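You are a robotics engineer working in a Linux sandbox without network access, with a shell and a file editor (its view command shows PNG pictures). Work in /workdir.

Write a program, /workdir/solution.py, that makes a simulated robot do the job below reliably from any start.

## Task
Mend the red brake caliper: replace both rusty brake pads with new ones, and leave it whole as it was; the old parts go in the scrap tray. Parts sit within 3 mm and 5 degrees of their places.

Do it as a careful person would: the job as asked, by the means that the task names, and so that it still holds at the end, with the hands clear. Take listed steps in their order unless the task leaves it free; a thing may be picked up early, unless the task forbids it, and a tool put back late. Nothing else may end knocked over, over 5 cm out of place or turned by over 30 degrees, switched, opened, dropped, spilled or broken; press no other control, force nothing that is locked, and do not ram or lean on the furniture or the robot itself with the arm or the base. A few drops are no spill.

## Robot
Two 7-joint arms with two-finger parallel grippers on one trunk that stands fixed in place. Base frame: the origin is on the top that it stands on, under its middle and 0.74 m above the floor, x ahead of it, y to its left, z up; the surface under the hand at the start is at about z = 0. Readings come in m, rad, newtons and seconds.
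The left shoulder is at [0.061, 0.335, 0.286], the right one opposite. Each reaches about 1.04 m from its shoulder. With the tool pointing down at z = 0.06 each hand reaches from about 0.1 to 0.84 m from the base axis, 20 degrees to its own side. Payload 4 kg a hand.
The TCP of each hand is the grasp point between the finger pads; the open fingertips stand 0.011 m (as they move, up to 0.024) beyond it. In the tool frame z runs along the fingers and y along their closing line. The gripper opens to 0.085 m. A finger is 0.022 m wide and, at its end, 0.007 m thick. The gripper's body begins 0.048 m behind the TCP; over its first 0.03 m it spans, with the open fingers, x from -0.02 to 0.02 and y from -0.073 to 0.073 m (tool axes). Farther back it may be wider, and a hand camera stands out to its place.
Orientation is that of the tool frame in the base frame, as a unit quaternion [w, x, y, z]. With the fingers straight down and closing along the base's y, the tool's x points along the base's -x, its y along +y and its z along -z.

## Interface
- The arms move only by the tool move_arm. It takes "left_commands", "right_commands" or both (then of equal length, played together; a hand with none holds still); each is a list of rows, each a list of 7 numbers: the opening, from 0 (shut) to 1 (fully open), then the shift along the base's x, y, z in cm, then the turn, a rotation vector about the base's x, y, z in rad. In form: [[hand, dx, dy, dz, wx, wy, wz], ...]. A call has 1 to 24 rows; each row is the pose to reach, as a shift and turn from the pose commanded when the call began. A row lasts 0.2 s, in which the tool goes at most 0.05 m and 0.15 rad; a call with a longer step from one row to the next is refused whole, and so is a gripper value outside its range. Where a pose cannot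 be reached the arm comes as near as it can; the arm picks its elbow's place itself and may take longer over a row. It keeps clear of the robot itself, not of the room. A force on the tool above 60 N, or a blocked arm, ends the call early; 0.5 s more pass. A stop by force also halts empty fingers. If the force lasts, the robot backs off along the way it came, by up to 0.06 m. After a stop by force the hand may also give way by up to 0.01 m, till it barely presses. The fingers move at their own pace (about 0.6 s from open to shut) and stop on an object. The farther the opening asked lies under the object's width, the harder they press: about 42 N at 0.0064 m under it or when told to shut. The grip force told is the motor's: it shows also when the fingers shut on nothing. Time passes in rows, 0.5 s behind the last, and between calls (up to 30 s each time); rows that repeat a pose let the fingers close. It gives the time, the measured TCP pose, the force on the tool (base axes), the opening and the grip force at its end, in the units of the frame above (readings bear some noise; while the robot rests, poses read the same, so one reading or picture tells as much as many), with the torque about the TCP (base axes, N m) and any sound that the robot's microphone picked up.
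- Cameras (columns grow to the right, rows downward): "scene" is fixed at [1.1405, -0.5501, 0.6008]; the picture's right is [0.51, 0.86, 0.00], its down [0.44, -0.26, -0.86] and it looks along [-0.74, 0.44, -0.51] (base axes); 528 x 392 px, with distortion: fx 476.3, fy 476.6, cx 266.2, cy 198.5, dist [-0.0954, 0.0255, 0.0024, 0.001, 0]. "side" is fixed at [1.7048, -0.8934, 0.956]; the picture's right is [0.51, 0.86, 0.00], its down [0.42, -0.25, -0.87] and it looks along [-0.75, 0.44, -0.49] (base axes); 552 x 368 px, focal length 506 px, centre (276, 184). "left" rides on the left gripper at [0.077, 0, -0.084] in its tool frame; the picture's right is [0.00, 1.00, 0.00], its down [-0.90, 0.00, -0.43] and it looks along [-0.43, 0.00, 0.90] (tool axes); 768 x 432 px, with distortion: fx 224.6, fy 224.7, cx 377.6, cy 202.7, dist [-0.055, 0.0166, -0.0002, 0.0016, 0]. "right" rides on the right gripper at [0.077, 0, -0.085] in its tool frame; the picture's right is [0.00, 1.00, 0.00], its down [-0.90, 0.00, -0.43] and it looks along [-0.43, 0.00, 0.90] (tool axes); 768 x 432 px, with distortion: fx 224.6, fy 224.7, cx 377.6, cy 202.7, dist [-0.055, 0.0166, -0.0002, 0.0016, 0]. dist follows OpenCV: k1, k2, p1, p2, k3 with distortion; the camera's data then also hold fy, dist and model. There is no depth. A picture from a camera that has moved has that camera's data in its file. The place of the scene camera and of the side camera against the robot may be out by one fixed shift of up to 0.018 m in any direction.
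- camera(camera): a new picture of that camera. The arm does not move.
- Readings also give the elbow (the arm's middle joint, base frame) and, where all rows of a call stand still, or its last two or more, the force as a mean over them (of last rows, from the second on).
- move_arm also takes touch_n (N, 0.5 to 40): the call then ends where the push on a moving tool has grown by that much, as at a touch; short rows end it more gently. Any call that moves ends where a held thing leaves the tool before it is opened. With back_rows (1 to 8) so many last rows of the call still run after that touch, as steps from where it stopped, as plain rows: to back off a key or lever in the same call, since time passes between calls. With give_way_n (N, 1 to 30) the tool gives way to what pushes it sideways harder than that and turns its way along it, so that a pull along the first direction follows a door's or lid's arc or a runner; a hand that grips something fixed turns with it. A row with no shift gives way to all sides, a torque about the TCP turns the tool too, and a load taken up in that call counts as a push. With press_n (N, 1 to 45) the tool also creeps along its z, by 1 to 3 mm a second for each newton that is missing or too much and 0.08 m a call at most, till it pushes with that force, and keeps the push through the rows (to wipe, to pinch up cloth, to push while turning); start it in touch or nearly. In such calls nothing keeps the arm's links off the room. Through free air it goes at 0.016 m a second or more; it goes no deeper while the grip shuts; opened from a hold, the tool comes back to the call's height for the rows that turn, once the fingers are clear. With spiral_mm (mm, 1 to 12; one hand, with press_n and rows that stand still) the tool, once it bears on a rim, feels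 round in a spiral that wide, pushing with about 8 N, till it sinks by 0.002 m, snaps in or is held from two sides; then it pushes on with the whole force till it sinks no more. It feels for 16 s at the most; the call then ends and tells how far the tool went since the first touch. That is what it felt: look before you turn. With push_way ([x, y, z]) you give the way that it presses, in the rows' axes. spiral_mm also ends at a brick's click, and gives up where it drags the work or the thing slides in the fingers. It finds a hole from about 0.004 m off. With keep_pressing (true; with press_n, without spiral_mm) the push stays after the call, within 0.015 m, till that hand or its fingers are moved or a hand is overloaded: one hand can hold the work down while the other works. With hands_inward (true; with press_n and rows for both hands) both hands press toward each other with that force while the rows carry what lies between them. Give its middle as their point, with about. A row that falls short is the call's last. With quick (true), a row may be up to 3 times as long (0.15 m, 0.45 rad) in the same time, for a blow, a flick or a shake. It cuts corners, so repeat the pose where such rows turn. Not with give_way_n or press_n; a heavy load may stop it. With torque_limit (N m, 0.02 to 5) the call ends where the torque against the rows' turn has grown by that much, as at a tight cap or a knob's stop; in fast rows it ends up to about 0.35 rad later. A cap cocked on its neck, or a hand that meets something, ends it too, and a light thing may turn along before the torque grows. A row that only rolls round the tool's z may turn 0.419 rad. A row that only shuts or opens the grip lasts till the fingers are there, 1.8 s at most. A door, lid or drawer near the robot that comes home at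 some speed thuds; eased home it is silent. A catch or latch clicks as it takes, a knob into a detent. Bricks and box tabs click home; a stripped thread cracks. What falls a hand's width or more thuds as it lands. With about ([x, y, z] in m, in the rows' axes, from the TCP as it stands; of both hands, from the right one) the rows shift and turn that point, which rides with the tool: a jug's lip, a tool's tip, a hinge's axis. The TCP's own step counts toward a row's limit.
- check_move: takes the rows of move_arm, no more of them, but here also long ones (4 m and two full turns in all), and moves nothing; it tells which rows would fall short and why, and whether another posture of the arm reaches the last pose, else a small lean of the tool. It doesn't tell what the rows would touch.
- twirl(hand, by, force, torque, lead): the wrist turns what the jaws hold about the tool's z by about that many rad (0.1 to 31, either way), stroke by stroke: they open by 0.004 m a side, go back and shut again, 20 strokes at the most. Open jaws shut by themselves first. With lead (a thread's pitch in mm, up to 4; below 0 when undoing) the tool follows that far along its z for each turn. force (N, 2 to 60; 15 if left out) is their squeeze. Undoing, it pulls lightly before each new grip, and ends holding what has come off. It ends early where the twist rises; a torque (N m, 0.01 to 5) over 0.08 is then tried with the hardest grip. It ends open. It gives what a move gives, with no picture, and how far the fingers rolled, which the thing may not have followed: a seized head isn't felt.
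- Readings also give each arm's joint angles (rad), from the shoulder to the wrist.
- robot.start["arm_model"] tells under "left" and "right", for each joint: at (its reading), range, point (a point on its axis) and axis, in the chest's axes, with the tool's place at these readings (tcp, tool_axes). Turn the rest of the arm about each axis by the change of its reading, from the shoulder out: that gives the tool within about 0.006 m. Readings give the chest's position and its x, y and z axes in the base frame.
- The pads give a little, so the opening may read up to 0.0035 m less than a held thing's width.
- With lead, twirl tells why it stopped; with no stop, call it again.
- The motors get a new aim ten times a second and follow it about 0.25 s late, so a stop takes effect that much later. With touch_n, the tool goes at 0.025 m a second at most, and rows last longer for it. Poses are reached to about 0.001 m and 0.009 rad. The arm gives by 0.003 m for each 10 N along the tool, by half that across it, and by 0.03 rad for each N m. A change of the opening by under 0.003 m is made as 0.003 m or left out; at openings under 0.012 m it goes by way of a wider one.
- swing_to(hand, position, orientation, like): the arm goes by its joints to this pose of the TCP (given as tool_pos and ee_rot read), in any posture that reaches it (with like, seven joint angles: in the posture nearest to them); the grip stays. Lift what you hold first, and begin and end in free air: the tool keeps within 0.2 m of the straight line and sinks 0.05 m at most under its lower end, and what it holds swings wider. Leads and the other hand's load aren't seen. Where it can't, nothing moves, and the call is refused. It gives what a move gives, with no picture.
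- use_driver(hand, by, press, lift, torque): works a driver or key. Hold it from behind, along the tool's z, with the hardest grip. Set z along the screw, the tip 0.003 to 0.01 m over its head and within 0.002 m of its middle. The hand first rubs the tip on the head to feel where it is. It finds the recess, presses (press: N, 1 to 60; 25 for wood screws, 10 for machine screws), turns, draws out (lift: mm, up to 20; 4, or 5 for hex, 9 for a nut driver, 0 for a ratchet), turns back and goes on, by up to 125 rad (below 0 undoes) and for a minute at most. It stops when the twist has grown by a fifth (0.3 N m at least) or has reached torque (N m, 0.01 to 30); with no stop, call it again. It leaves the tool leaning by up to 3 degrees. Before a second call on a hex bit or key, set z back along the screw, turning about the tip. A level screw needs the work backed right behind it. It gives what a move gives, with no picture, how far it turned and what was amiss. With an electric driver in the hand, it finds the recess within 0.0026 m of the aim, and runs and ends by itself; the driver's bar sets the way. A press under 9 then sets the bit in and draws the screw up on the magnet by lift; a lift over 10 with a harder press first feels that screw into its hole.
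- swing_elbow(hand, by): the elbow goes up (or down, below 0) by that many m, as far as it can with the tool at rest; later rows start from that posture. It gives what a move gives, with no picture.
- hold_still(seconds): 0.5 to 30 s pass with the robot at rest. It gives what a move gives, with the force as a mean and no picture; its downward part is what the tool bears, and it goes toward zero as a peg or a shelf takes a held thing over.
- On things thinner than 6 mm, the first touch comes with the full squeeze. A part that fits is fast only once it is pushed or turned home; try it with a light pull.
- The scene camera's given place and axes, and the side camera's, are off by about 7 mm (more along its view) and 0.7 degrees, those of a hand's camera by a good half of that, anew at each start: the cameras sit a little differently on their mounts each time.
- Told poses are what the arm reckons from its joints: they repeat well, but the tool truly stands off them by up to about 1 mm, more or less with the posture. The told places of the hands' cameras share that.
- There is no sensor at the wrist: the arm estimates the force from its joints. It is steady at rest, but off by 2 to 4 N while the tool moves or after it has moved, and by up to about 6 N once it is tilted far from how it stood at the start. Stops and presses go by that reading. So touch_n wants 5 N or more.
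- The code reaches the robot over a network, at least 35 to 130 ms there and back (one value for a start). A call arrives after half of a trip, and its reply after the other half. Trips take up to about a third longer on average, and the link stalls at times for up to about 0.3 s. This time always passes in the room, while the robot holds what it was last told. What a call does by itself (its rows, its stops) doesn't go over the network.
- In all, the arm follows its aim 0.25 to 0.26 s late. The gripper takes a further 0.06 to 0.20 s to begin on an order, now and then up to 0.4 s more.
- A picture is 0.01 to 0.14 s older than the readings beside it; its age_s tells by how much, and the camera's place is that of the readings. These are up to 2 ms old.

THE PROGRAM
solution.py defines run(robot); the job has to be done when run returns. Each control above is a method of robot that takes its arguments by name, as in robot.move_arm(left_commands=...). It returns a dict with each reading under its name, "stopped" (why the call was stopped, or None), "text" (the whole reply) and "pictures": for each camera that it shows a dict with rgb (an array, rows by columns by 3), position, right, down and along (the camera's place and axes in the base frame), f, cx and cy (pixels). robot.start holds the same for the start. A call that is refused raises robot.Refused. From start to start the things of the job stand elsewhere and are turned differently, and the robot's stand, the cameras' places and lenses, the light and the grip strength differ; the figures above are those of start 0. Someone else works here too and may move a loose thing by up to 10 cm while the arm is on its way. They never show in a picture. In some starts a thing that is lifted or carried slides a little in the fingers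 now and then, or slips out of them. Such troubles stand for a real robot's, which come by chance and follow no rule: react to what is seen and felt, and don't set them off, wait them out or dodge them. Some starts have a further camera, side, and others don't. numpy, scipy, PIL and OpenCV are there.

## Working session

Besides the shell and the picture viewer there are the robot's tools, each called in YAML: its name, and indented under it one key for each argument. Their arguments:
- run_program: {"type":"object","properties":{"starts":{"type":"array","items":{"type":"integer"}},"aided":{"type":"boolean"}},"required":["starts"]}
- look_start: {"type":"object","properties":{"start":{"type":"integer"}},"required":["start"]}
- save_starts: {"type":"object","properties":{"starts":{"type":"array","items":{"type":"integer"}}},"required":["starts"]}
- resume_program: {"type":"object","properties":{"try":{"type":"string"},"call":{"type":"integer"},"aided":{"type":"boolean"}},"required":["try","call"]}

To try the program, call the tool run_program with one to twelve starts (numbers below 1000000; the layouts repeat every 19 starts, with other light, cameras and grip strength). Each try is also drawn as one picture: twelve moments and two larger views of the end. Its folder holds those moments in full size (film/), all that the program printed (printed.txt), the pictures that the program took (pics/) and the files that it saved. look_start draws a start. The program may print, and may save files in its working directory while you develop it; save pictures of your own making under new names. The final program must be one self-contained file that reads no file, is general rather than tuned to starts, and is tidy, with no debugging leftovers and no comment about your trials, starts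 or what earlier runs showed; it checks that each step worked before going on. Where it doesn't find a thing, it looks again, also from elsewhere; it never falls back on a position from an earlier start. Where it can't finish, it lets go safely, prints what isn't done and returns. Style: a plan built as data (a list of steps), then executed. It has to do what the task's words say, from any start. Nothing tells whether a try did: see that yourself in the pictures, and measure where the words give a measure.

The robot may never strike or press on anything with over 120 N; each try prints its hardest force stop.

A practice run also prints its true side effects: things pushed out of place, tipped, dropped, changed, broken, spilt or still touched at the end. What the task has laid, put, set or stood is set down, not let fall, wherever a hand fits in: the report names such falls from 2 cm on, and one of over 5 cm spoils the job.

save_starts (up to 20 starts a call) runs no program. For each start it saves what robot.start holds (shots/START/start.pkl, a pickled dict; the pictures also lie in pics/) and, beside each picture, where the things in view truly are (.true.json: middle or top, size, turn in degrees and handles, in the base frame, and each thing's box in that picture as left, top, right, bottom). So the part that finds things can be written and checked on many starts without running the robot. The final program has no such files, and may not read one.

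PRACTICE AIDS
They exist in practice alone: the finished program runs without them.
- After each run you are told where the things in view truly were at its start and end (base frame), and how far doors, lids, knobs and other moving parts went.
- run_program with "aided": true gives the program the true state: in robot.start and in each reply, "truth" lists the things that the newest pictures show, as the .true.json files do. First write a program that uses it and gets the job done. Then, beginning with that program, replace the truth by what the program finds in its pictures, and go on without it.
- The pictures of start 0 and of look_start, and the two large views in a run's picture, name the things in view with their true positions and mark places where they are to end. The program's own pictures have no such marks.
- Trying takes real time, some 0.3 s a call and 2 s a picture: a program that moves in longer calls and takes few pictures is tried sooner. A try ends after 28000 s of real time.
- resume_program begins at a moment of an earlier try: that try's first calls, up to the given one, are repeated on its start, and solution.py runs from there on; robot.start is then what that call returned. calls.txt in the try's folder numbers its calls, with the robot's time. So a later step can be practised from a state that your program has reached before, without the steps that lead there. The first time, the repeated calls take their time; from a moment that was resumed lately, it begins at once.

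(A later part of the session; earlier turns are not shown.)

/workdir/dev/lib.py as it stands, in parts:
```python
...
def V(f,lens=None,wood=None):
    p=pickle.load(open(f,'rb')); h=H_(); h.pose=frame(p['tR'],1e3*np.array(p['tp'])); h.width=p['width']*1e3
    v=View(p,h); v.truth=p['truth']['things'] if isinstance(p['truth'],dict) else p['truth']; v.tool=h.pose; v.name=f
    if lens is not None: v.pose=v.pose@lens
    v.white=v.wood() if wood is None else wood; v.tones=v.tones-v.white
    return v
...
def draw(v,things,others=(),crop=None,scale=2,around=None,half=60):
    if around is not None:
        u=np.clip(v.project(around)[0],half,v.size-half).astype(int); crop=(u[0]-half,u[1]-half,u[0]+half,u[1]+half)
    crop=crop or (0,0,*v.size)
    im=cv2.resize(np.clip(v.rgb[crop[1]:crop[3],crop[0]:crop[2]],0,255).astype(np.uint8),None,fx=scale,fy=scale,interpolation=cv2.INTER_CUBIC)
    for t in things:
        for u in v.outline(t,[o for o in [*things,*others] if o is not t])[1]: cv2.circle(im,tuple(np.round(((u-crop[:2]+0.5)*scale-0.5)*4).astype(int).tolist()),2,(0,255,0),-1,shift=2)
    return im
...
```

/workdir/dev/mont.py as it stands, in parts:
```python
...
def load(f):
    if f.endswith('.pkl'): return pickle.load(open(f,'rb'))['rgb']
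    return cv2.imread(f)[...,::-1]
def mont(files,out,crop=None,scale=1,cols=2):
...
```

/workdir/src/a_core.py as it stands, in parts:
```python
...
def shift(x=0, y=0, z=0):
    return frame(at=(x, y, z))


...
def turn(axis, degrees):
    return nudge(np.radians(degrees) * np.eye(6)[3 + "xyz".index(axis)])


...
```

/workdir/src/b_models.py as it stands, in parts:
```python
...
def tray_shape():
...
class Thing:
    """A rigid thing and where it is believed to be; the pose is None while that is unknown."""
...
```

```bash
cd /workdir; cat dev/base.py dev/e15.py dev/e17.py dev/e18.py dev/mont.py
```

```text
import numpy as np, cv2, pickle, os, time
from scipy.spatial.transform import Rotation as Rot
np.set_printoptions(precision=4,suppress=True,linewidth=170)
def rz(a): return Rot.from_rotvec([0,0,a]).as_matrix()
def rot(v): return Rot.from_rotvec(v).as_matrix()
D=np.radians
DOWN=np.diag([-1.,1,-1])
def q2m(q): return Rot.from_quat([q[1],q[2],q[3],q[0]]).as_matrix()
def m2q(m):
    q=Rot.from_matrix(m).as_quat(); return [float(q[3]),float(q[0]),float(q[1]),float(q[2])]
def yawR(deg,pitch=0): return rz(D(deg))@rot([0,D(pitch),0])@DOWN
class Arm:
    def __init__(s,robot,side,grip=None):
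        s.robot=robot; s.side=side; s.take(robot.start); s.grip=min(1,s.width/0.085) if grip is None else grip; s.n=0
        s.cp=s.p.copy(); s.cR=s.R.copy(); s.kin=Kin(robot.start if 'arm_model' in robot.start else pickle.load(open('/workdir/shots/0/start.pkl','rb')),side)
    def take(s,r):
        s.r=r; s.p=np.array(r[s.side+'_tool_pos']); s.R=q2m(r[s.side+'_ee_rot']); s.width=r[s.side+'_width']
        s.f=np.array(r[s.side+'_force']); s.m=np.array(r[s.side+'_moment']); s.q=r[s.side+'_joint angles']; s.ff=r[s.side+'_finger_force']
    def log(s,tag,p,R):
        r=s.r; extra=[l for l in r['text'].split('\n') if not l.startswith(('time_s','left_','right_','chest','left j','right j'))]
        print(tag,np.round(p,4),'err',np.round((s.p-p)*1000,1),'rot',np.round(Rot.from_matrix(s.R@R.T).as_rotvec()*1000),'f',s.f,'m',s.m,'w',s.width,s.ff,(r['stopped'] or '')[:110],r['time_s'],[e for e in extra if e!=r['stopped']] or '')
    def natural(s,p,R):
        sg=1 if s.side=='right' else -1; b=s.kin.pt[0]; w=np.array(p)-R[:,2]*0.31
        az=np.arctan2(w[1]-b[1],w[0]-b[0]); yaw=np.arctan2(-R[0,1],R[1,1])
        q=np.array([sg*az,0.5,0,1.4,0,1.2,(np.pi+sg*(yaw-az)+np.pi)%(2*np.pi)-np.pi])
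        return s.kin.ik(np.array(p),R,q,q)
    def swing(s,p,R):
        q,e=s.natural(p,R); 
        r=s.robot.swing_to(hand=s.side,position=list(map(float,p)),orientation=m2q(R),like=list(map(float,q))); s.take(r)
        s.cp=np.array(p,float); s.cR=R; s.log('swing',s.cp,R); print('   like',q,round(e,4),'got',s.q)
    def go(s,p=None,R=None,grip=None,step=0.03,turn=0.12,hold=0,quiet=False,**kw):
        p=s.cp if p is None else np.array(p,float); R=s.cR if R is None else R
        if grip is not None: s.grip=grip
        while True:
            d=p-s.cp; w=Rot.from_matrix(R@s.cR.T).as_rotvec()
            n=max(1,int(np.ceil(max(np.linalg.norm(d)/step,np.linalg.norm(w)/turn))))
            k=min(n,24-hold)
            rows=[[float(s.grip),*map(float,d*100*i/n),*map(float,w*i/n)] for i in range(1,k+1)]
            if k==n: rows+=[rows[-1]]*hold
            r=s.robot.move_arm(**{s.side+'_commands':rows},**kw); s.take(r)
            s.cp=s.cp+d*k/n; s.cR=rot(w*k/n)@s.cR
            if r['stopped'] or np.linalg.norm(s.cp-s.p)>0.03:
                s.cp=s.p.copy(); s.cR=s.R.copy(); break
            if k==n: break
        if not quiet: s.log('go',p,R)
        return r
    def by(s,d,**kw): return s.go(s.cp+np.array(d),**kw)
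    def jaw(s,w): return s.go(grip=w/0.085)
    def pic(s,name,cam=None,show=None):
        cam=cam or s.side
        r=s.robot.camera(camera=cam); p=r['pictures'][cam]
        pickle.dump(dict(p,tp=s.p,tR=s.R,truth=r.get('truth'),width=s.width),open(name+'.pkl','wb'))
        s.truth=r.get('truth') or []
        if isinstance(s.truth,dict): s.truth=s.truth['things']
        if show:
            for t in s.truth:
                if any(k in t['name'] for k in show.split(',')): print('   T',name,t['name'],t.get('centre'),t['yaw'],t.get('tilt'),t.get('foot_top_z'))
        return p
CAMP=np.array([0.077,0,-0.085]); CAMA=np.array([-0.4315,0,0.9021])
def look_pose(target,dist,az,el):
    "camera looks at the target along azimuth az, el below the horizon"
    az=D(az); el=D(el)
    a=np.array([np.cos(az)*np.cos(el),np.sin(az)*np.cos(el),-np.sin(el)])
    R=rz(az)@rot([0,el-np.arcsin(0.9021),0])@DOWN
    c=np.array(target)-a*dist
    return c-R@CAMP,R
import pickle
np.set_printoptions(precision=1,suppress=True,linewidth=170)
def tool(x,y,z,yaw,pitch=0): return shift(x,y,z)@turn('z',yaw)@turn('y',pitch)@DOWN
def pic(A,name,cam='right'):
    r=A.robot.camera(camera=cam); p=r['pictures'][cam]; t=r.get('truth'); t=t['things'] if isinstance(t,dict) else t
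    if name: pickle.dump(dict(p,tp=A.pose[:3,3]/1e3,tR=A.pose[:3,:3],truth=t,width=A.width/1e3),open(name+'.pkl','wb'))
    return t
def near(A,name,tag=None,at=None):
    ts=[t for t in pic(A,tag) if t['name']==name]; at=A.pose[:3,3] if at is None else at
    if not ts: print(tag,'not seen'); return
    t=min(ts,key=lambda t:norm(1e3*np.array(t['centre'])-at)); c=1e3*np.array(t['centre'])
    print(tag,name,c,t['yaw'],t['tilt'],t['foot_top_z'],'tool',apply(inv(A.pose),c),'w',A.width); return c
def st(A,tag):
    print('  ',tag,A.pose[:3,3],A.force,'touch' if A.stopped and 'asked' in A.stopped else (A.stopped or '')[:80],[l for l in A.text.split('\n') if 'heard' in l or 'reach' in l] or '')
    if A.stopped and 'asked' not in A.stopped: raise SystemExit
def up(A,z,**k): A.line(shift(z=z)@A.aim,**k)
def work(A,pivot,dist,lead,amp):
    P0=A.aim.copy(); u=np.array([np.sign(dist),0,0]); off=np.zeros(3); s=0; o=[]; hist=[]; f0=A.force.copy(); loc=apply(inv(P0),pivot)
    a0=0;p0=np.zeros(3)
    for i in range(60):
        a=amp*(-1)**i; p=u*min(s+lead,abs(dist)+2)+off; n=max(3,int(np.ceil(abs(a-a0)/7)))
        A.play([shift(*(pivot+p0+(p-p0)*k/n))@turn('x',a0+(a-a0)*k/n)@shift(*-pivot)@P0 for k in range(1,n+1)]); a0,p0=a,p
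        q=apply(A.pose,loc)-pivot; s=q@u; hist.append(s)
        if i%2==0: o.append('%.0f/%.0fN'%(s,(A.force-f0)@u))
        if A.stopped: o.append(A.stopped[30:70]); break
        if s>abs(dist)-0.3 or (i>6 and s<hist[-7]+1): break
        off-=0.3*(q-u*s)
    A.line(shift(*u*s)@P0); print(' [',i,' '.join(o),off,']')
def shove(A,dist):
    P0=A.aim.copy(); p0=A.pose[:3,3].copy(); s=0; off=np.zeros(3); o=[]; f0=A.force.copy(); lag=0
    for i in range(30):
        ahead=min(s+min(lag+8,16),dist+12); A.line(shift(*(off+[-ahead,0,0]))@P0,4); q=A.pose[:3,3]-p0; s2=-q[0]; off[1:]-=0.7*q[1:]; lag=ahead-s2
        o.append('%.0f/%.0fN'%(s2,(A.force-f0)[0]))
        if s2<s+0.7: break
        s=s2
    A.line(shift(x=-s+5)@P0); print(' shove [',' '.join(o),']')
def run(robot):
    A=Hand(robot,'right')
    try: job(A)
    except SystemExit: pass
def job(A):
    up(A,100); A.line(tool(470,-135,200,-90)); A.line(tool(470,-135,200,-90))
    for k,(sg,yaw,px) in enumerate(((-1,-90,262),(1,-270,198))):
        A.opening=30; A.line(tool(px+30,-155,200,-90)); A.settle(tool(px,-155,100,-90)); st(A,'over')
        A.settle(tool(px,-155,64,-90)); st(A,'at'); A.jaws(0); up(A,40,pace=10,touch_n=15); st(A,'lift'); A.line(shift(30,0,80)@A.aim)
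        if k: A.line(tool(400,-135,185,-180))
        x=470+sg*18.5
        A.line(tool(x-sg*4,-135,185,yaw)); A.settle(tool(x-sg*4,-135,172,yaw)); near(A,'new brake pad',f'n{k}1')
        A.line(tool(x-sg*4,-135,150,yaw),5,touch_n=8); st(A,'a'); A.settle(tool(x,-135,150,yaw),3)
        A.line(tool(x,-135,94,yaw),4,touch_n=8); st(A,'b'); near(A,'new brake pad',f'n{k}2')
        if A.pose[2,3]>108: return
        A.jaws(24); up(A,80); near(A,'new brake pad',f'n{k}3')
        if k: A.line(tool(400,-200,185,-180))
    A.opening=26; A.line(tool(310,-270,170,-150)); A.settle(tool(310,-270,34.5,-150)); A.jaws(0); up(A,120); A.line(tool(470,-135,150,180)); A.settle(tool(470,-135,135,180)); near(A,'cross spring','s4')
    up(A,-24,pace=4,touch_n=8); st(A,'spring'); A.jaws(26); up(A,50); near(A,'cross spring','s5')
    for k,(y,sp) in enumerate(((-162.5,(555,-269)),(-107.5,(564,-320)))):
        A.line(tool(*sp,150,180)); c=near(A,'pad pin',None,np.r_[sp,0])
        A.opening=21; A.settle(tool(c[0]+3,c[1],32,180,1.73)); up(A,-15,pace=2,touch_n=5); st(A,'bench'); up(A,1.2); A.jaws(0); z=A.pose[2,3]; near(A,'pad pin',f'pg{k}'); up(A,110)
        dep=z-4.46; A.line(tool(575,y,125,180)); A.settle(tool(571,y,96+dep,180)); near(A,'pad pin',f'pi{k}')
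        A.line(shift(-20)@A.aim,2,touch_n=7); st(A,'enter'); pic(A,f'pj{k}'); c=A.aim[:3,3]-[0,0,dep]; work(A,c,524-c[0],7,14); A.jaws(26); up(A,50); e=near(A,'pad pin',f'pk{k}')[0]-472; twist=False
        for it in range(6):
            if twist:
                x=523+e-3*(e>10); A.opening=26; A.line(tool(x,y,160,180)); A.settle(tool(x,y,113,180)); A.jaws(0); work(A,np.array([x,y,96]),-min(e,14),7,17); A.jaws(26)
            else:
                x=524+e+15; A.opening=0; A.line(tool(x,y+2,150,180)); A.settle(tool(x,y+2,114,180)); shove(A,e+4)
            up(A,50); e=near(A,'pad pin',f'pl{k}',np.array([490,y,96]))[0]-472; twist=not twist
            if e<0.8: break
    A.line(tool(420,-250,180,-90)); c=near(A,'pin clip','c2')
    u=turn('z',-110)[:3,0]; G=tool(*(c+u*8),-110,60)@shift(z=-19); G[2,3]=23.5
    A.opening=34; A.line(shift(z=80)@G); A.settle(shift(z=6)@G); up(A,-15,pace=2,touch_n=5); st(A,'bench'); up(A,1); A.jaws(0); near(A,'pin clip','c3'); up(A,140)
    g1=tool(428.5,-135,114,0,-30)@shift(z=-19)
    A.line(tool(400,-250,180,-90,-30)); A.settle(shift(z=30)@g1); c=near(A,'pin clip','c4'); g=shift(*(np.array([429,-135,106])-c))@A.aim
    A.settle(shift(z=20)@g); A.line(shift(z=-8)@g,2,touch_n=25); st(A,'clip'); near(A,'pin clip','c5'); A.jaws(34); up(A,100); near(A,'pin clip','c6')
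import pickle
np.set_printoptions(precision=1,suppress=True,linewidth=170)
def tool(x,y,z,yaw,pitch=0): return shift(x,y,z)@turn('z',yaw)@turn('y',pitch)@DOWN
def pic(A,name,cam='right'):
    r=A.robot.camera(camera=cam); p=r['pictures'][cam]; t=r.get('truth'); t=t['things'] if isinstance(t,dict) else t
    if name: pickle.dump(dict(p,tp=A.pose[:3,3]/1e3,tR=A.pose[:3,:3],truth=t,width=A.width/1e3),open(name+'.pkl','wb'))
    return t
def near(A,name,tag=None,at=None):
    ts=[t for t in pic(A,tag) if t['name']==name]; at=A.pose[:3,3] if at is None else at
    if not ts: print(tag,'not seen'); return
    t=min(ts,key=lambda t:norm(1e3*np.array(t['centre'])-at)); c=1e3*np.array(t['centre'])
    print(tag,name,c,t['yaw'],t['tilt'],t['foot_top_z'],'tool',apply(inv(A.pose),c),'w',A.width); return c
def st(A,tag):
    print('  ',tag,A.pose[:3,3],A.force,'touch' if A.stopped and 'asked' in A.stopped else (A.stopped or '')[:80],[l for l in A.text.split('\n') if 'heard' in l or 'reach' in l] or '')
    if A.stopped and 'asked' not in A.stopped: raise SystemExit
def up(A,z,**k): A.line(shift(z=z)@A.aim,**k)
def work(A,pivot,dist,lead,amp):
    P0=A.aim.copy(); u=np.array([np.sign(dist),0,0]); off=np.zeros(3); s=0; o=[]; hist=[]; f0=A.force.copy(); loc=apply(inv(P0),pivot)
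    a0=0;p0=np.zeros(3)
    for i in range(60):
        a=amp*(-1)**i; p=u*min(s+lead,abs(dist)+2)+off; n=max(3,int(np.ceil(abs(a-a0)/7)))
        A.play([shift(*(pivot+p0+(p-p0)*k/n))@turn('x',a0+(a-a0)*k/n)@shift(*-pivot)@P0 for k in range(1,n+1)]); a0,p0=a,p
        q=apply(A.pose,loc)-pivot; s=q@u; hist.append(s)
        if i%2==0: o.append('%.0f/%.0fN'%(s,(A.force-f0)@u))
        if A.stopped: o.append(A.stopped[30:70]); break
        if s>abs(dist)-0.3 or (i>6 and s<hist[-7]+1): break
        off-=0.3*(q-u*s)
    A.line(shift(*u*s)@P0); print(' [',i,' '.join(o),off,']')
def shove(A,dist):
    P0=A.aim.copy(); p0=A.pose[:3,3].copy(); s=0; off=np.zeros(3); o=[]; f0=A.force.copy(); lag=0
    for i in range(30):
        ahead=min(s+min(lag+8,16),dist+12); A.line(shift(*(off+[-ahead,0,0]))@P0,4); q=A.pose[:3,3]-p0; s2=-q[0]; off[1:]-=0.7*q[1:]; lag=ahead-s2
        o.append('%.0f/%.0fN'%(s2,(A.force-f0)[0]))
        if s2<s+0.7: break
        s=s2
    A.line(shift(x=-s+5)@P0); print(' shove [',' '.join(o),']')
def run(robot):
    A=Hand(robot,'right')
    try: job(A)
    except SystemExit: pass
def job(A):
    print(A.joints); A.line(tool(420,-280,300,-135)); swing(A,tool(420,-280,300,-135)); A.line(tool(420,-250,180,-90)); c=near(A,'pin clip','c2')
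    u=turn('z',-110)[:3,0]; G=tool(*(c+u*8),-110,60)@shift(z=-19); G[2,3]=23.5
    A.opening=34; A.line(shift(z=80)@G); A.settle(shift(z=6)@G); st(A,'over'); print(A.joints); up(A,-15,pace=2,touch_n=5); st(A,'bench'); up(A,1); A.jaws(0); near(A,'pin clip','c3'); up(A,140)
    g1=tool(428.5,-135,114,0,-30)@shift(z=-19)
    A.line(tool(400,-250,180,-90,-30)); A.settle(shift(z=30)@g1); c=near(A,'pin clip','c4'); g=shift(*(np.array([429,-135,106])-c))@A.aim
    A.settle(shift(z=20)@g); A.line(shift(z=-8)@g,2,touch_n=25); st(A,'clip'); near(A,'pin clip','c5'); A.jaws(34); up(A,100); near(A,'pin clip','c6')

    for p in [(420,-280,200,-90),(262,-155,200,-90),(198,-155,100,-90),(198,-155,200,-90),(470,-135,200,-180),(470,-135,200,-270),(400,-200,185,-180),(310,-270,170,-150),(310,-270,60,-150),(310,-270,170,-150),(470,-135,150,-180),(555,-269,150,-180),(555,-269,60,-180),(575,-160,125,-180),(420,-250,180,-90),(420,-280,300,-135)]:
        t=A.reply['time_s']; A.line(tool(*p)); print(p,np.round(A.joints,2).tolist(),np.round(natural(A,tool(*p)),2).tolist(),round(A.reply['time_s']-t,1))
    for p in [(420,-280,200,-90),(262,-155,200,-90),(198,-155,200,-90),(470,-135,200,-270),(310,-270,170,-150),(555,-269,150,-180),(555,-269,140,-180)]:
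        t=A.reply['time_s']; swing(A,tool(*p)); print(p,round(A.reply['time_s']-t,1),gap(A.pose,A.aim)*[1,1,1,1e3,1e3,1e3])
def natural(A,P):
    kin=Kin(pickle.load(open('/workdir/shots/0/start.pkl','rb')),'right'); p=P[:3,3]/1e3; R=P[:3,:3]
    b=kin.pt[0]; w=p-R[:,2]*0.31; az=np.arctan2(w[1]-b[1],w[0]-b[0]); yaw=np.arctan2(-R[0,1],R[1,1])
    q=np.array([az,0.5,0,1.4,0,1.2,wrap(np.pi+(yaw-az))]); return kin.ik(p,R,q,q)[0]
def swing(A,P):
    q=natural(A,P); x,y,z,w=Rot.from_matrix(P[:3,:3]).as_quat()
    A.note(A.robot.swing_to(hand='right',position=(P[:3,3]/1e3).tolist(),orientation=[w,x,y,z],like=q.tolist())); A.aim=P; print('swing',np.round(q,2).tolist(),np.round(A.joints,2).tolist())
Rot=Rotation
class Kin:
    def __init__(s,start,side):
        m=start['arm_model'][side]; c=np.array(start['chest position']); A=np.array(start['chest axes']).T
        s.at=np.array(m['at']); s.rng=np.array(m['range']); s.pt=np.array(m['point'])@A.T+c
        s.ax=np.array(m['axis'])@A.T; s.ax/=np.linalg.norm(s.ax,axis=1)[:,None]
        s.tcp=A@np.array(m['tcp'])+c; s.R0=A@np.array(m['tool_axes']).T
    def fk(s,q):
        R=np.eye(3); t=np.zeros(3); P=[]; Z=[]
        Rs=Rot.from_rotvec(s.ax*(np.asarray(q)-s.at)[:,None]).as_matrix()
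        for i in range(7):
            P.append(R@s.pt[i]+t); Z.append(R@s.ax[i])
            t=t+R@(s.pt[i]-Rs[i]@s.pt[i]); R=R@Rs[i]
        return R@s.tcp+t,R@s.R0,np.array(P),np.array(Z)
    def ik(s,p,R,q0,pref=None,n=80):
        q=np.array(q0,float)
        for it in range(n):
            a,B,P,Z=s.fk(q)
            e=np.r_[p-a,0.3*Rot.from_matrix(R@B.T).as_rotvec()]
            J=np.r_[np.cross(Z,a-P).T,0.3*Z.T]
            Ji=J.T@np.linalg.inv(J@J.T+1e-4*np.eye(6))
            dq=Ji@e
            if pref is not None and it<n-10: dq+=(np.eye(7)-Ji@J)@(0.3*(pref-q))
            dq*=min(1,0.4/np.abs(dq).max()+1e-9)
            q=np.clip(q+dq,s.rng[:,0],s.rng[:,1])
        return q,np.linalg.norm(e)
import pickle
np.set_printoptions(precision=1,suppress=True,linewidth=170)
MOUNT=frame(np.array([[0,1,0],[-0.9021,0,-0.4315],[-0.4315,0,0.9021]]).T,(77,0,-85))
def eye(target,dist,az,el): return shift(*target)@turn('z',az)@turn('y',el+90)@turn('z',90)@shift(z=-dist)@inv(MOUNT)
def things(r):
    t=r.get('truth') or []; return t['things'] if isinstance(t,dict) else t
def run(robot):
    H={s:Hand(robot,s) for s in ('left','right')}; T=things(robot.start)
    pads=[1e3*np.array(t['centre']) for t in T if t['name']=='new brake pad']; old=[1e3*np.array(t['centre']) for t in T if t['name']=='rusty brake pad']
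    c=np.mean(old,0); side='left' if c[1]>0 else 'right'; A=H[side]; B=H['left' if side=='right' else 'right']
    for h in (B,A): h.move(shift(z=420-h.aim[2,3])@h.aim)
    print('park',B.swing(shift(400,B.shoulder[1],420)@turn('z',180)@DOWN),B.angles)
    def shot(name,P):
        hi=P.copy(); hi[2,3]=max(P[2,3],250); cur=A.aim.copy(); cur[2,3]=max(cur[2,3],250); A.move(cur)
        ok=A.swing(hi); A.move(P); r=robot.camera(camera=side)
        pickle.dump(dict(r['pictures'][side],tp=A.pose[:3,3]/1e3,tR=A.pose[:3,:3],truth=things(r),width=A.width/1e3),open(name+'.pkl','wb')); print(name,ok,P[:3,3],gap(A.pose,P)[:3],A.stopped); return things(r)
    def pick(target,dist,els,n):
        out=[]
        for k in range(n):
            C=[eye(target,dist,az,el) for az in np.arange(-30,31,15)+k*360/n+np.degrees(np.arctan2(*(target-A.shoulder)[1::-1]))+180/n for el in els]
            s=A.strain(np.array(C))+np.array([0.02*abs(a)+0.3*i for a in range(-2,3) for i in range(len(els))])
            if np.isfinite(s.min()): out.append(C[s.argmin()])
        return out
    seen=[]
    for i,P in enumerate(pick(np.r_[c[:2],40],420,(70,85,60),3)): seen+=shot(f'o{i}',P)
    for i,P in enumerate(pick(np.r_[c[:2],70],165,(65,55,80),4)): seen+=shot(f'c{i}',P)
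    for n,name in (('r','new brake pad'),('t','scrap tray')):
        p=[1e3*np.array(t['centre']) for t in seen+T if t['name']==name]
        for i,P in enumerate(pick(np.mean(p,0),220,(65,55,80),2)): shot(f'{n}{i}',P)
import sys,pickle,numpy as np,cv2
def load(f):
    if f.endswith('.pkl'): return pickle.load(open(f,'rb'))['rgb']
    return cv2.imread(f)[...,::-1]
def mont(files,out,crop=None,scale=1,cols=2):
    ims=[]
    for f in files:
        im=load(f) if isinstance(f,str) else f
        if crop: im=im[crop[1]:crop[3],crop[0]:crop[2]]
        im=cv2.resize(np.ascontiguousarray(im),None,fx=scale,fy=scale,interpolation=cv2.INTER_CUBIC)
        if isinstance(f,str): cv2.putText(im,'/'.join(f.split('/')[-3:]).replace('runs/',''),(3,14),0,0.5,(255,255,0),1)
        ims.append(im)
    h=max(i.shape[0] for i in ims); w=max(i.shape[1] for i in ims)
    W=np.zeros((h*((len(ims)+cols-1)//cols),w*cols,3),np.uint8)
    for k,i in enumerate(ims): W[h*(k//cols):h*(k//cols)+i.shape[0],w*(k%cols):w*(k%cols)+i.shape[1]]=i
    cv2.imwrite(out,W[...,::-1])
if __name__=='__main__':
    out=sys.argv[1]; crop=None if sys.argv[2]=='-' else list(map(int,sys.argv[2].split(',')))
    mont(sys.argv[5:],out,crop,float(sys.argv[3]),int(sys.argv[4]))
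```

```bash
cd /workdir; cat dev/e14.py; ls runs | tail -30; ls runs/019_start1 runs/019_start1/pics | head -60
```

```text
def heard(A): return ' '.join(l for l in A.r['text'].split('\n') if 'heard' in l)
def find(A,name,cam='right'):
    A.pic('tmp',cam=cam); return [t for t in A.truth if t['name']==name]
def inhand(A,name,tag):
    A.pic(tag); ts=[t for t in A.truth if t['name']==name]
    if not ts: print(tag,'not seen'); return
    t=min(ts,key=lambda t:np.linalg.norm(np.array(t['centre'])-A.p))
    print(tag,'t',A.r['time_s'],name,t['centre'],t['yaw'],t['tilt'],'tool',np.round(A.R.T@(np.array(t['centre'])-A.p)*1e3,1),'w',A.width)
    return t
def pins(A,tag):
    A.pic(tag); ts=sorted([t for t in A.truth if t['name']=='pad pin'],key=lambda t:t['centre'][1]); print(tag,[(round((t['centre'][0]-0.472)*1e3),t['tilt']) for t in ts],end=' '); return [t['centre'][0]-0.472 for t in ts]
def work(A,c,dist,lead,amp=0.3,dep=0.017):
    u=np.array([np.sign(dist),0,0]); off=np.zeros(3); s=0; o=[]; hist=[]; f0=A.f.copy(); wy=0
    for i in range(60):
        a=amp*(-1)**i; R=rot([a,0,0])@yawR(180); ahead=min(s+lead,abs(dist)+0.002)
        P0=A.cp+A.cR[:,2]*dep; P1=c+u*ahead+off; w=Rot.from_matrix(R@A.cR.T).as_rotvec(); n=max(3,int(np.ceil(np.linalg.norm(w)/0.125)))
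        r=A.robot.move_arm(right_commands=[[A.grip,*((P1-P0)*100*k/n),*(w*k/n)] for k in range(1,n+1)],about=list(A.cR[:,2]*dep)); A.take(r); A.cR=R; A.cp=P1-R[:,2]*dep
        q=A.p+A.R[:,2]*dep-c; s=q@u; hist.append(s)
        if i%3==0: o.append('%.0f/%.0fN'%(s*1e3,(A.f-f0)@u))
        if r['stopped']: o.append(r['stopped'][30:70]); A.cp=A.p.copy(); A.cR=A.R.copy(); break
        if s>abs(dist)-0.0003 or (i>6 and s<hist[-7]+0.001): break
        off-=0.3*(q-u*s)
    A.go(c+u*s+[0,0,dep],yawR(180),quiet=True); print(' [',i,' '.join(o),np.round(off*1e3,1),']',end=' ')
def shove(A,dist):
    c=A.cp.copy(); p0=A.p.copy(); s=0; off=np.zeros(3); o=[]; f0=A.f.copy(); lag=0
    for i in range(30):
        ahead=min(s+min(lag+0.008,0.016),dist+0.012); A.go(c+[-ahead,0,0]+off,step=0.004,quiet=True); q=A.p-p0; s2=-q[0]; off[1:]-=0.7*q[1:]; lag=ahead-s2
        o.append('%.0f/%.0fN'%(s2*1e3,(A.f-f0)[0]))
        if s2<s+0.0007: break
        s=s2
    A.go(c+[-s+0.005,0,0],quiet=True); print(' [',' '.join(o),']',end=' ')
def run(robot):
    A=Arm(robot,'right'); L=Arm(robot,'left'); Q=dict(quiet=True)
    _go=A.go
    def go(*a,**k):
        r=_go(*a,**k)
        if r['stopped'] and 'asked' not in r['stopped']: print('!!',r['time_s'],A.p,r['stopped'][:70],heard(A)); A.pic('x%d'%r['time_s'],show='pad,clip,spring'); raise SystemExit
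        elif heard(A): print('  ',r['time_s'],heard(A))
        return r
    A.go=go; A.log=lambda tag,p,R:print('  ',np.round(A.p*1e3,1),A.f,'touch' if A.r['stopped'] else '')
    try: job(A,L,Q)
    except SystemExit: pass
def shots(A,name,tgt,views):
    for i,(d,az,el) in enumerate(views):
        p,R=look_pose(tgt,d,az,el); A.go([p[0],p[1],max(p[2],0.2)],R,grip=1,quiet=True); A.go(p,R,quiet=True); A.pic(f'{name}{i}'); A.go([p[0],p[1],max(p[2],0.2)],quiet=True)
def job(A,L,Q):
    L.go([L.p[0],L.p[1],0.42],**Q); L.go([0.35,0.2,0.42],**Q)
    A.go([0.4,-0.3,0.36],**Q); A.swing([0.40,-0.28,0.34],yawR(-90))
    R1=yawR(0,-30); tab=np.array([0.4285,-0.135,0.114]); g1=tab-R1[:,2]*0.019
    A.go(g1+[0,0,0.06],R1,grip=0.4,**Q); A.go(g1,**Q); A.go(grip=0,**Q); print('grip',A.ff)
    A.by([0,0,0.03],step=0.004,touch_n=30,**Q); A.go([0.40,-0.28,0.18],yawR(-90,-30),**Q)
    R2=yawR(-110,60); A.go([0.42,-0.31,0.1],R2,**Q); A.go([0.42,-0.31,0.04],**Q)
    A.by([0,0,-0.03],step=0.002,touch_n=5,**Q); print(A.r['stopped']); A.go(grip=0.4,**Q); A.by([0,0,0.16],**Q); A.go([0.5,-0.2,0.2],yawR(-120),**Q)
    Y=(-0.1625,-0.1075); spots=([0.52,-0.27],[0.53,-0.32])
    for k,y in enumerate(Y):
        e=0
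        for it in range(6):
            x=0.523+e if e<0.024 else 0.497+e
            A.go([x,y,0.16],yawR(180),grip=0.026/0.085,**Q); A.go([x,y,0.113],**Q); A.go(grip=0,**Q)
            if e>=0.024: work(A,np.array([x,y,0.096]),0.093-e,0.012,0.2); break
            work(A,np.array([x,y,0.096]),0.03-e,0.007)
            A.go(grip=0.3,**Q); A.by([0,0,0.05],**Q); e=pins(A,f'q{k}')[-1]if k else pins(A,f'q{k}')[0]; print()
        inhand(A,'pad pin',f'ph{k}'); A.go([0.6,-0.27,0.12],**Q); A.go([spots[k][0]+0.06,spots[k][1],0.04],**Q); A.by([0,0,-0.03],step=0.002,touch_n=5); A.go(grip=0.25,**Q); A.by([0,0,0.05],**Q); inhand(A,'pad pin',f'pb{k}'); A.by([0,0,0.08],**Q)
    A.go([0.47,-0.135,0.17],**Q); A.go([0.47,-0.135,0.118],**Q); A.go(grip=0,**Q)
    A.by([0,0,0.04],touch_n=10,**Q); A.go([0.31,-0.27,0.16],yawR(-150),**Q); A.go([0.31,-0.27,0.045],**Q); inhand(A,'cross spring','s1'); A.by([0,0,-0.03],step=0.002,touch_n=5,**Q); A.go(grip=0.3,**Q); A.by([0,0,0.13],**Q)
    shots(A,'sp',[0.31,-0.27,0.012],[(0.12,-150,70),(0.13,-150,35),(0.13,-60,35),(0.13,-105,40)])
    for k,x in enumerate((0.4925,0.4475)):
        A.go([x,-0.135,0.18],yawR(-90),grip=0.24,**Q); A.go([x,-0.135,0.101],**Q); A.go(grip=0,**Q)
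        A.by([0,0,0.075],step=0.01,touch_n=15,**Q)
        if A.r['stopped']: print('lift stopped'); return
        t=find(A,'scrap','scene')[0]; ty=t['yaw']; u=rz(D(ty))[:,0]; c=np.array(t['top'])
        R=rz(D(ty))@rot([0,-D(45),0])@yawR(-90); b=c+u*(0.0 if k else 0.066); g=b-R[:,2]*0.064
        A.go([0.6,-0.16,0.18],**Q); A.go(g+[0,0,0.06],R,**Q); A.go(g+[0,0,0.012],**Q); A.by([0,0,-0.03],step=0.002,touch_n=5,**Q)
        A.go(grip=0.22,**Q); A.go(A.cp-R[:,2]*0.04,step=0.01,**Q); A.by([0,0,0.11],**Q); A.go([0.58,-0.16,0.2],yawR(-90),**Q)
    shots(A,'t',[0.729,-0.093,0.01],[(0.2,-20,55),(0.22,-70,60)])
    shots(A,'e',[0.47,-0.135,0.08],[(0.15,-10,65),(0.15,-90,65),(0.16,-135,50),(0.15,-180,65),(0.15,-270,65),(0.17,-180,40)])
    A.go([0.47,-0.135,0.2],yawR(-90),**Q)
    for k,(sg,yaw) in enumerate(((-1,-90),(1,-270))):
        A.go([0.3,-0.16,0.2],yawR(-90),grip=0.35,**Q)
        t=max([t for t in find(A,'new brake pad') if t['centre'][2]<0.05],key=lambda t:t['centre'][0]); c=np.array(t['centre'])
        A.go(c+[0,0,0.1],**Q); A.go([c[0],c[1],0.064],**Q); A.go(grip=0,**Q); A.by([0,0,0.04],step=0.01,touch_n=15,**Q); A.by([0.03,0,0.08],**Q)
        if k: A.go([0.4,-0.135,0.185],yawR(-180),**Q)
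        x=0.47+sg*0.0185
        A.go([x-sg*0.004,-0.135,0.185],yawR(yaw),**Q); A.go([x-sg*0.004,-0.135,0.172],**Q); t=inhand(A,'new brake pad',f'n{k}1')
        if not t or A.width<0.01: return
        off=np.array(t['centre'])-A.p; x-=off[0]; y=-0.135-off[1]
        A.go([x-sg*0.004,y,0.150],step=0.005,touch_n=8); A.go([x,y,0.150],step=0.003)
        A.go([x,y,0.094],step=0.004,touch_n=8); inhand(A,'new brake pad',f'n{k}2')
        if A.p[2]>0.108: return
        A.go(grip=0.3,**Q); A.by([0,0,0.08],**Q); inhand(A,'new brake pad',f'n{k}3')
        if k: A.go([0.4,-0.2,0.185],yawR(-180),**Q)
    t=find(A,'cross spring')[0]; c=np.array(t['centre']); print('  spring',c,t['yaw'],t['tilt'])
    A.go([c[0],c[1],0.17],yawR(-150),grip=0.3,**Q); A.go([c[0],c[1],0.0345],**Q); A.go(grip=0,**Q); A.by([0,0,0.12],**Q); A.go([0.47,-0.135,0.15],yawR(180),**Q); t=inhand(A,'cross spring','s4'); off=np.array(t['centre'])-A.p; A.go([0.47-off[0],-0.135-off[1],0.13],**Q); A.by([0,0,-0.018],step=0.004,touch_n=8); A.go(grip=0.3,**Q); A.by([0,0,0.05],**Q); inhand(A,'cross spring','s5')
    for k,y in enumerate(Y):
        A.go([spots[k][0],spots[k][1],0.15],**Q); t=min([t for t in find(A,'pad pin') if t['centre'][2]<0.02],key=lambda t:abs(t['centre'][1]-spots[k][1])); c=np.array(t['centre']); print('  pin',t['centre'],t['yaw'],t['tilt'])
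        A.go([c[0]+0.003,c[1],0.032],yawR(180,1.73),grip=0.25,**Q); A.by([0,0,-0.015],step=0.002,touch_n=5); A.by([0,0,0.0012],**Q); A.go(grip=0,**Q); z=A.p[2]; A.by([0,0,0.11],**Q)
        A.go([0.575,y,0.125],yawR(180),**Q); A.go([0.571,y,0.096+z-0.00446],**Q); inhand(A,'pad pin',f'pi{k}')
        A.by([-0.02,0,0],step=0.002,touch_n=7); dep=z-0.00446; c=A.cp-[0,0,dep]; work(A,c,0.524-c[0],0.007,0.25,dep); A.go(grip=0.3,**Q); A.by([0,0,0.05],**Q); e=pins(A,'r')[-1 if k else 1]; twist=False
        for it in range(6):
            if twist:
                x=0.523+e-0.003*(e>0.01); A.go([x,y,0.16],grip=0.026/0.085,**Q); A.go([x,y,0.113],**Q); A.go(grip=0,**Q); work(A,np.array([x,y,0.096]),-min(e,0.014),0.007); A.go(grip=0.3,**Q)
            else:
                x=0.524+e+0.015; A.go([x,y+0.002,0.15],grip=0,**Q); A.go([x,y+0.002,0.114],**Q); shove(A,e+0.004)
            A.by([0,0,0.05],**Q); e=pins(A,f'r{k}')[-1 if k else 1]; twist=not twist; print()
            if e<0.0008: break
    A.go([0.42,-0.25,0.18],yawR(-90),**Q)
    t=find(A,'pin clip')[0]; c=np.array(t['centre']); print('  clip',t['centre'],t['yaw'],t['tilt'])
    R2=yawR(-110,60); u=rz(D(-110))[:,0]; tb=c+u*0.008; g=tb-R2[:,2]*0.019; g[2]=0.0235
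    A.go(g+[0,0,0.08],R2,grip=0.4,**Q); A.go(g+[0,0,0.006],**Q); A.by([0,0,-0.015],step=0.002,touch_n=5); A.by([0,0,0.001],**Q); A.go(grip=0,**Q); inhand(A,'pin clip','c3'); A.by([0,0,0.14],**Q)
    A.go([0.40,-0.25,0.18],yawR(-90,-30),**Q); A.go(g1+[0,0,0.03],R1,**Q); t=inhand(A,'pin clip','c4'); off=np.array(t['centre'])-A.p; g=np.array([0.4285,-0.135,0.106])-off
    A.go(g+[0,0,0.02],**Q); A.go(g+[0,0,-0.008],step=0.002,touch_n=25); inhand(A,'pin clip','c5'); A.go(grip=0.4,**Q); A.by([0,0,0.1],**Q); inhand(A,'pin clip','c6')
010_start2
010_start3
010_start4
011_start0
011_start2
011_start3
012_start2
013_start2
014_start10
014_start11
014_start3
014_start4
014_start5
014_start7
015_start0
016_start0
017_start0
018_start0
019_start1
019_start10
019_start12
019_start15
019_start2
019_start3
019_start4
019_start5
019_start6
019_start7
019_start8
019_start9
runs/019_start1:
c0.pkl
c1.pkl
c2.pkl
c3.pkl
calls.txt
film
film.png
o0.pkl
o1.pkl
o2.pkl
pics
printed.txt
r0.pkl
r1.pkl
solution.py
t0.pkl
t1.pkl

runs/019_start1/pics:
000_left.json
000_left.png
000_right.json
000_right.png
000_scene.json
000_scene.png
000_side.json
000_side.png
009_right.json
009_right.png
014_right.json
014_right.png
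019_right.json
019_right.png
024_right.json
024_right.png
029_right.json
029_right.png
034_right.json
034_right.png
039_right.json
039_right.png
044_right.json
044_right.png
049_right.json
049_right.png
054_right.json
054_right.png
059_right.json
059_right.png
```

View /workdir/start0/pics/000_scene.png

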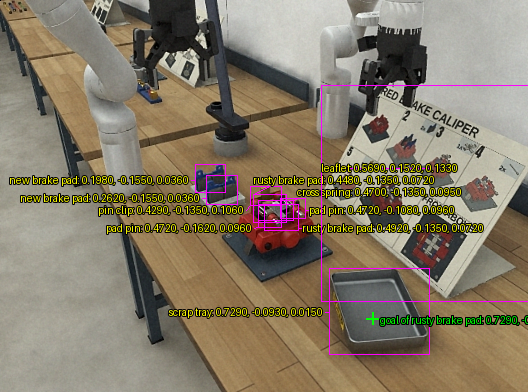

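```bash
cd /workdir; python3 dev/mont.py /tmp/a.png - 0.62 3 runs/019_start1/o?.pkl runs/019_start6/o?.pkl runs/019_start5/o?.pkl; python3 dev/mont.py /tmp/b.png - 0.85 3 shots/1/pics/000_scene.png shots/6/pics/000_scene.png shots/15/pics/000_scene.png shots/9/pics/000_scene.png shots/5/pics/000_scene.png shots/13/pics/000_scene.png; ls shots/1/pics
```

```text
000_left.json
000_left.png
000_left.true.json
000_right.json
000_right.png
000_right.true.json
000_scene.json
000_scene.png
000_scene.true.json
000_side.json
000_side.png
000_side.true.json
```

View /tmp/a.png

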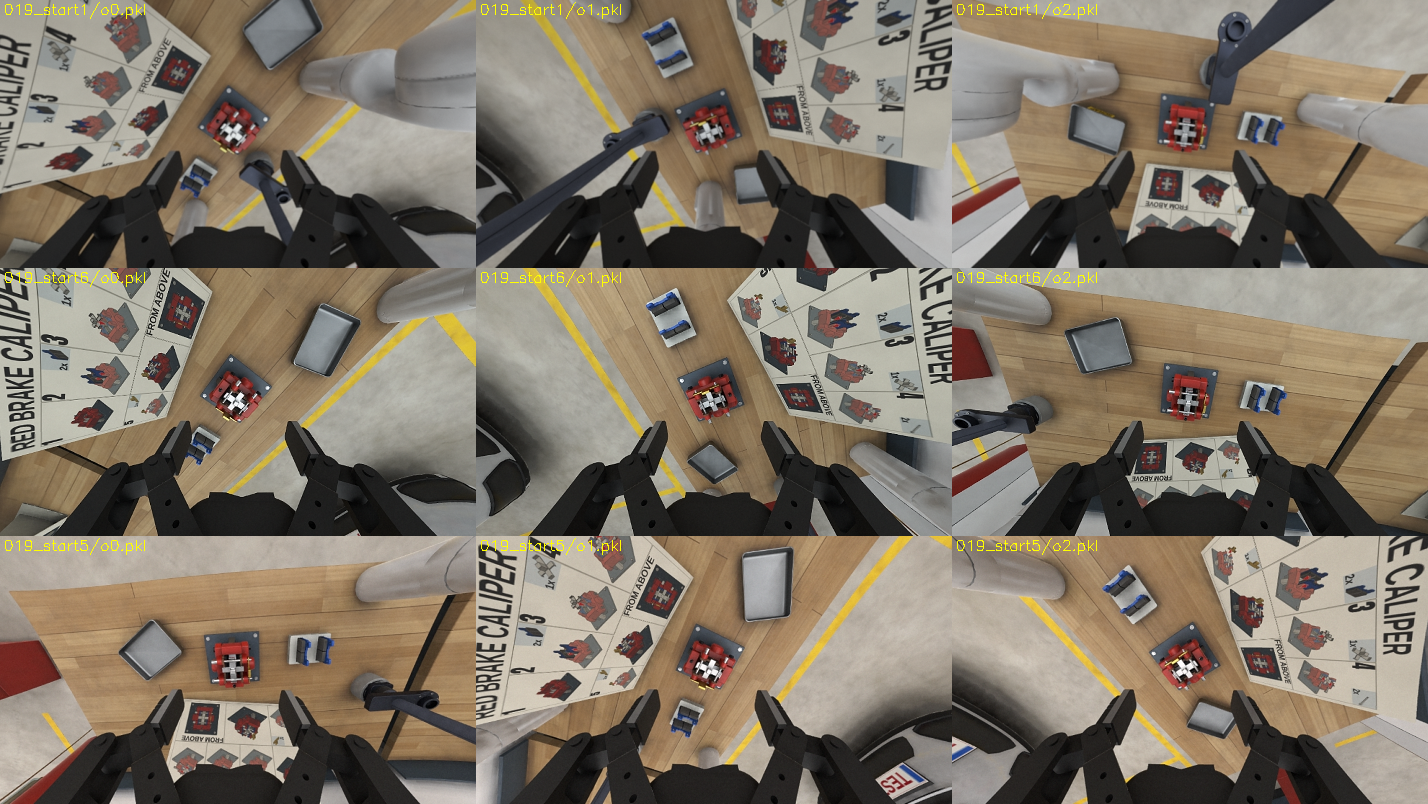

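View /tmp/b.png

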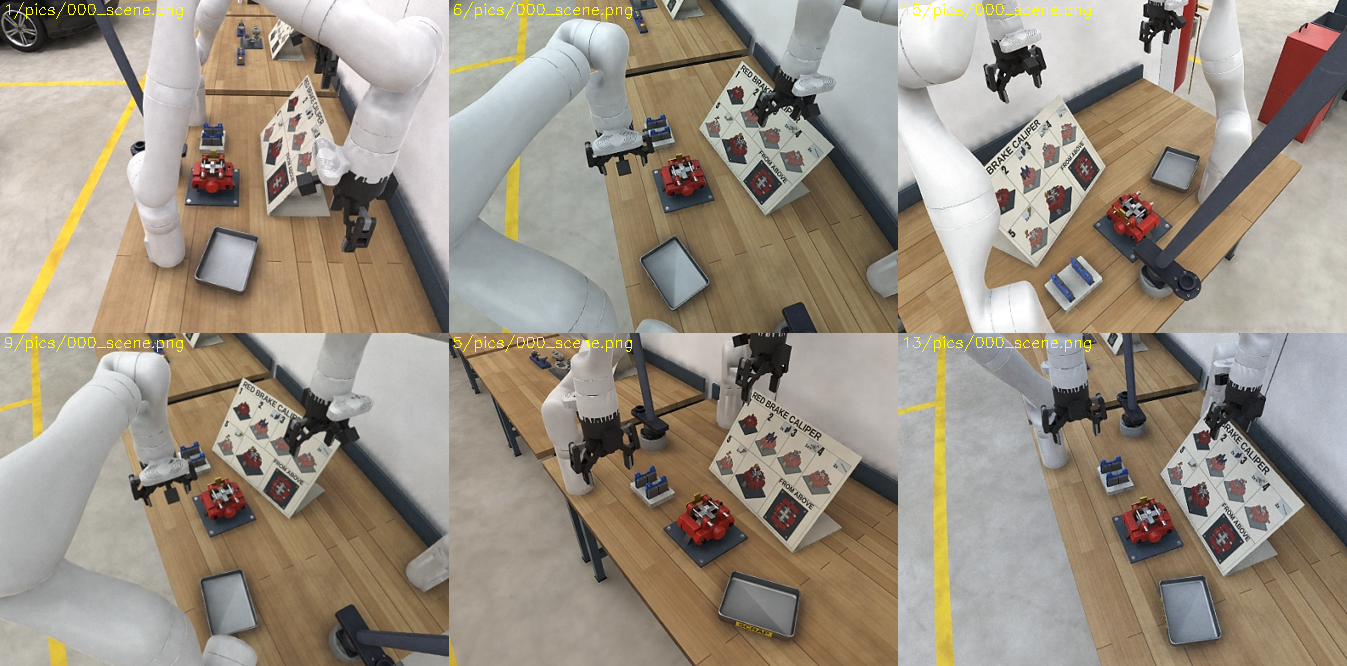

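```bash
cd /workdir; cat > /tmp/t2.py <<'E'
exec(open('/workdir/dev/lib.py').read())
L=pickle.load(open('dev/lenses.pkl','rb')); ims=[]
for s in (1,5,6,9):
    for f in ('o0','t0','t1'):
        if not os.path.exists(f'runs/019_start{s}/{f}.pkl'): continue
        v=V(f'runs/019_start{s}/{f}.pkl',L[s]); tt=[t for t in v.truth if t['name']=='scrap tray'][0]
        tray=Thing('t',tray_shape(),shift(*1e3*np.array(tt['centre'][:2]))@turn('z',tt['yaw']))
        h=70 if f=='o0' else 140
        ims.append(draw(v,[tray],around=tray.centre,half=h,scale=170/h))
print(tt)
mont(ims,'/tmp/a.png',None,1,4)
E
python3 /tmp/t2.py; grep -h "^go\|^  *\[.*touch" runs/014_start*/printed.txt | head -30
```

```text
{'name': 'scrap tray', 'centre': [0.227, 0.252, 0.015], 'size': [0.17, 0.13, 0.03], 'yaw': 170.0, 'tilt': 0, 'foot_top_z': [0.0, 0.03]}
```

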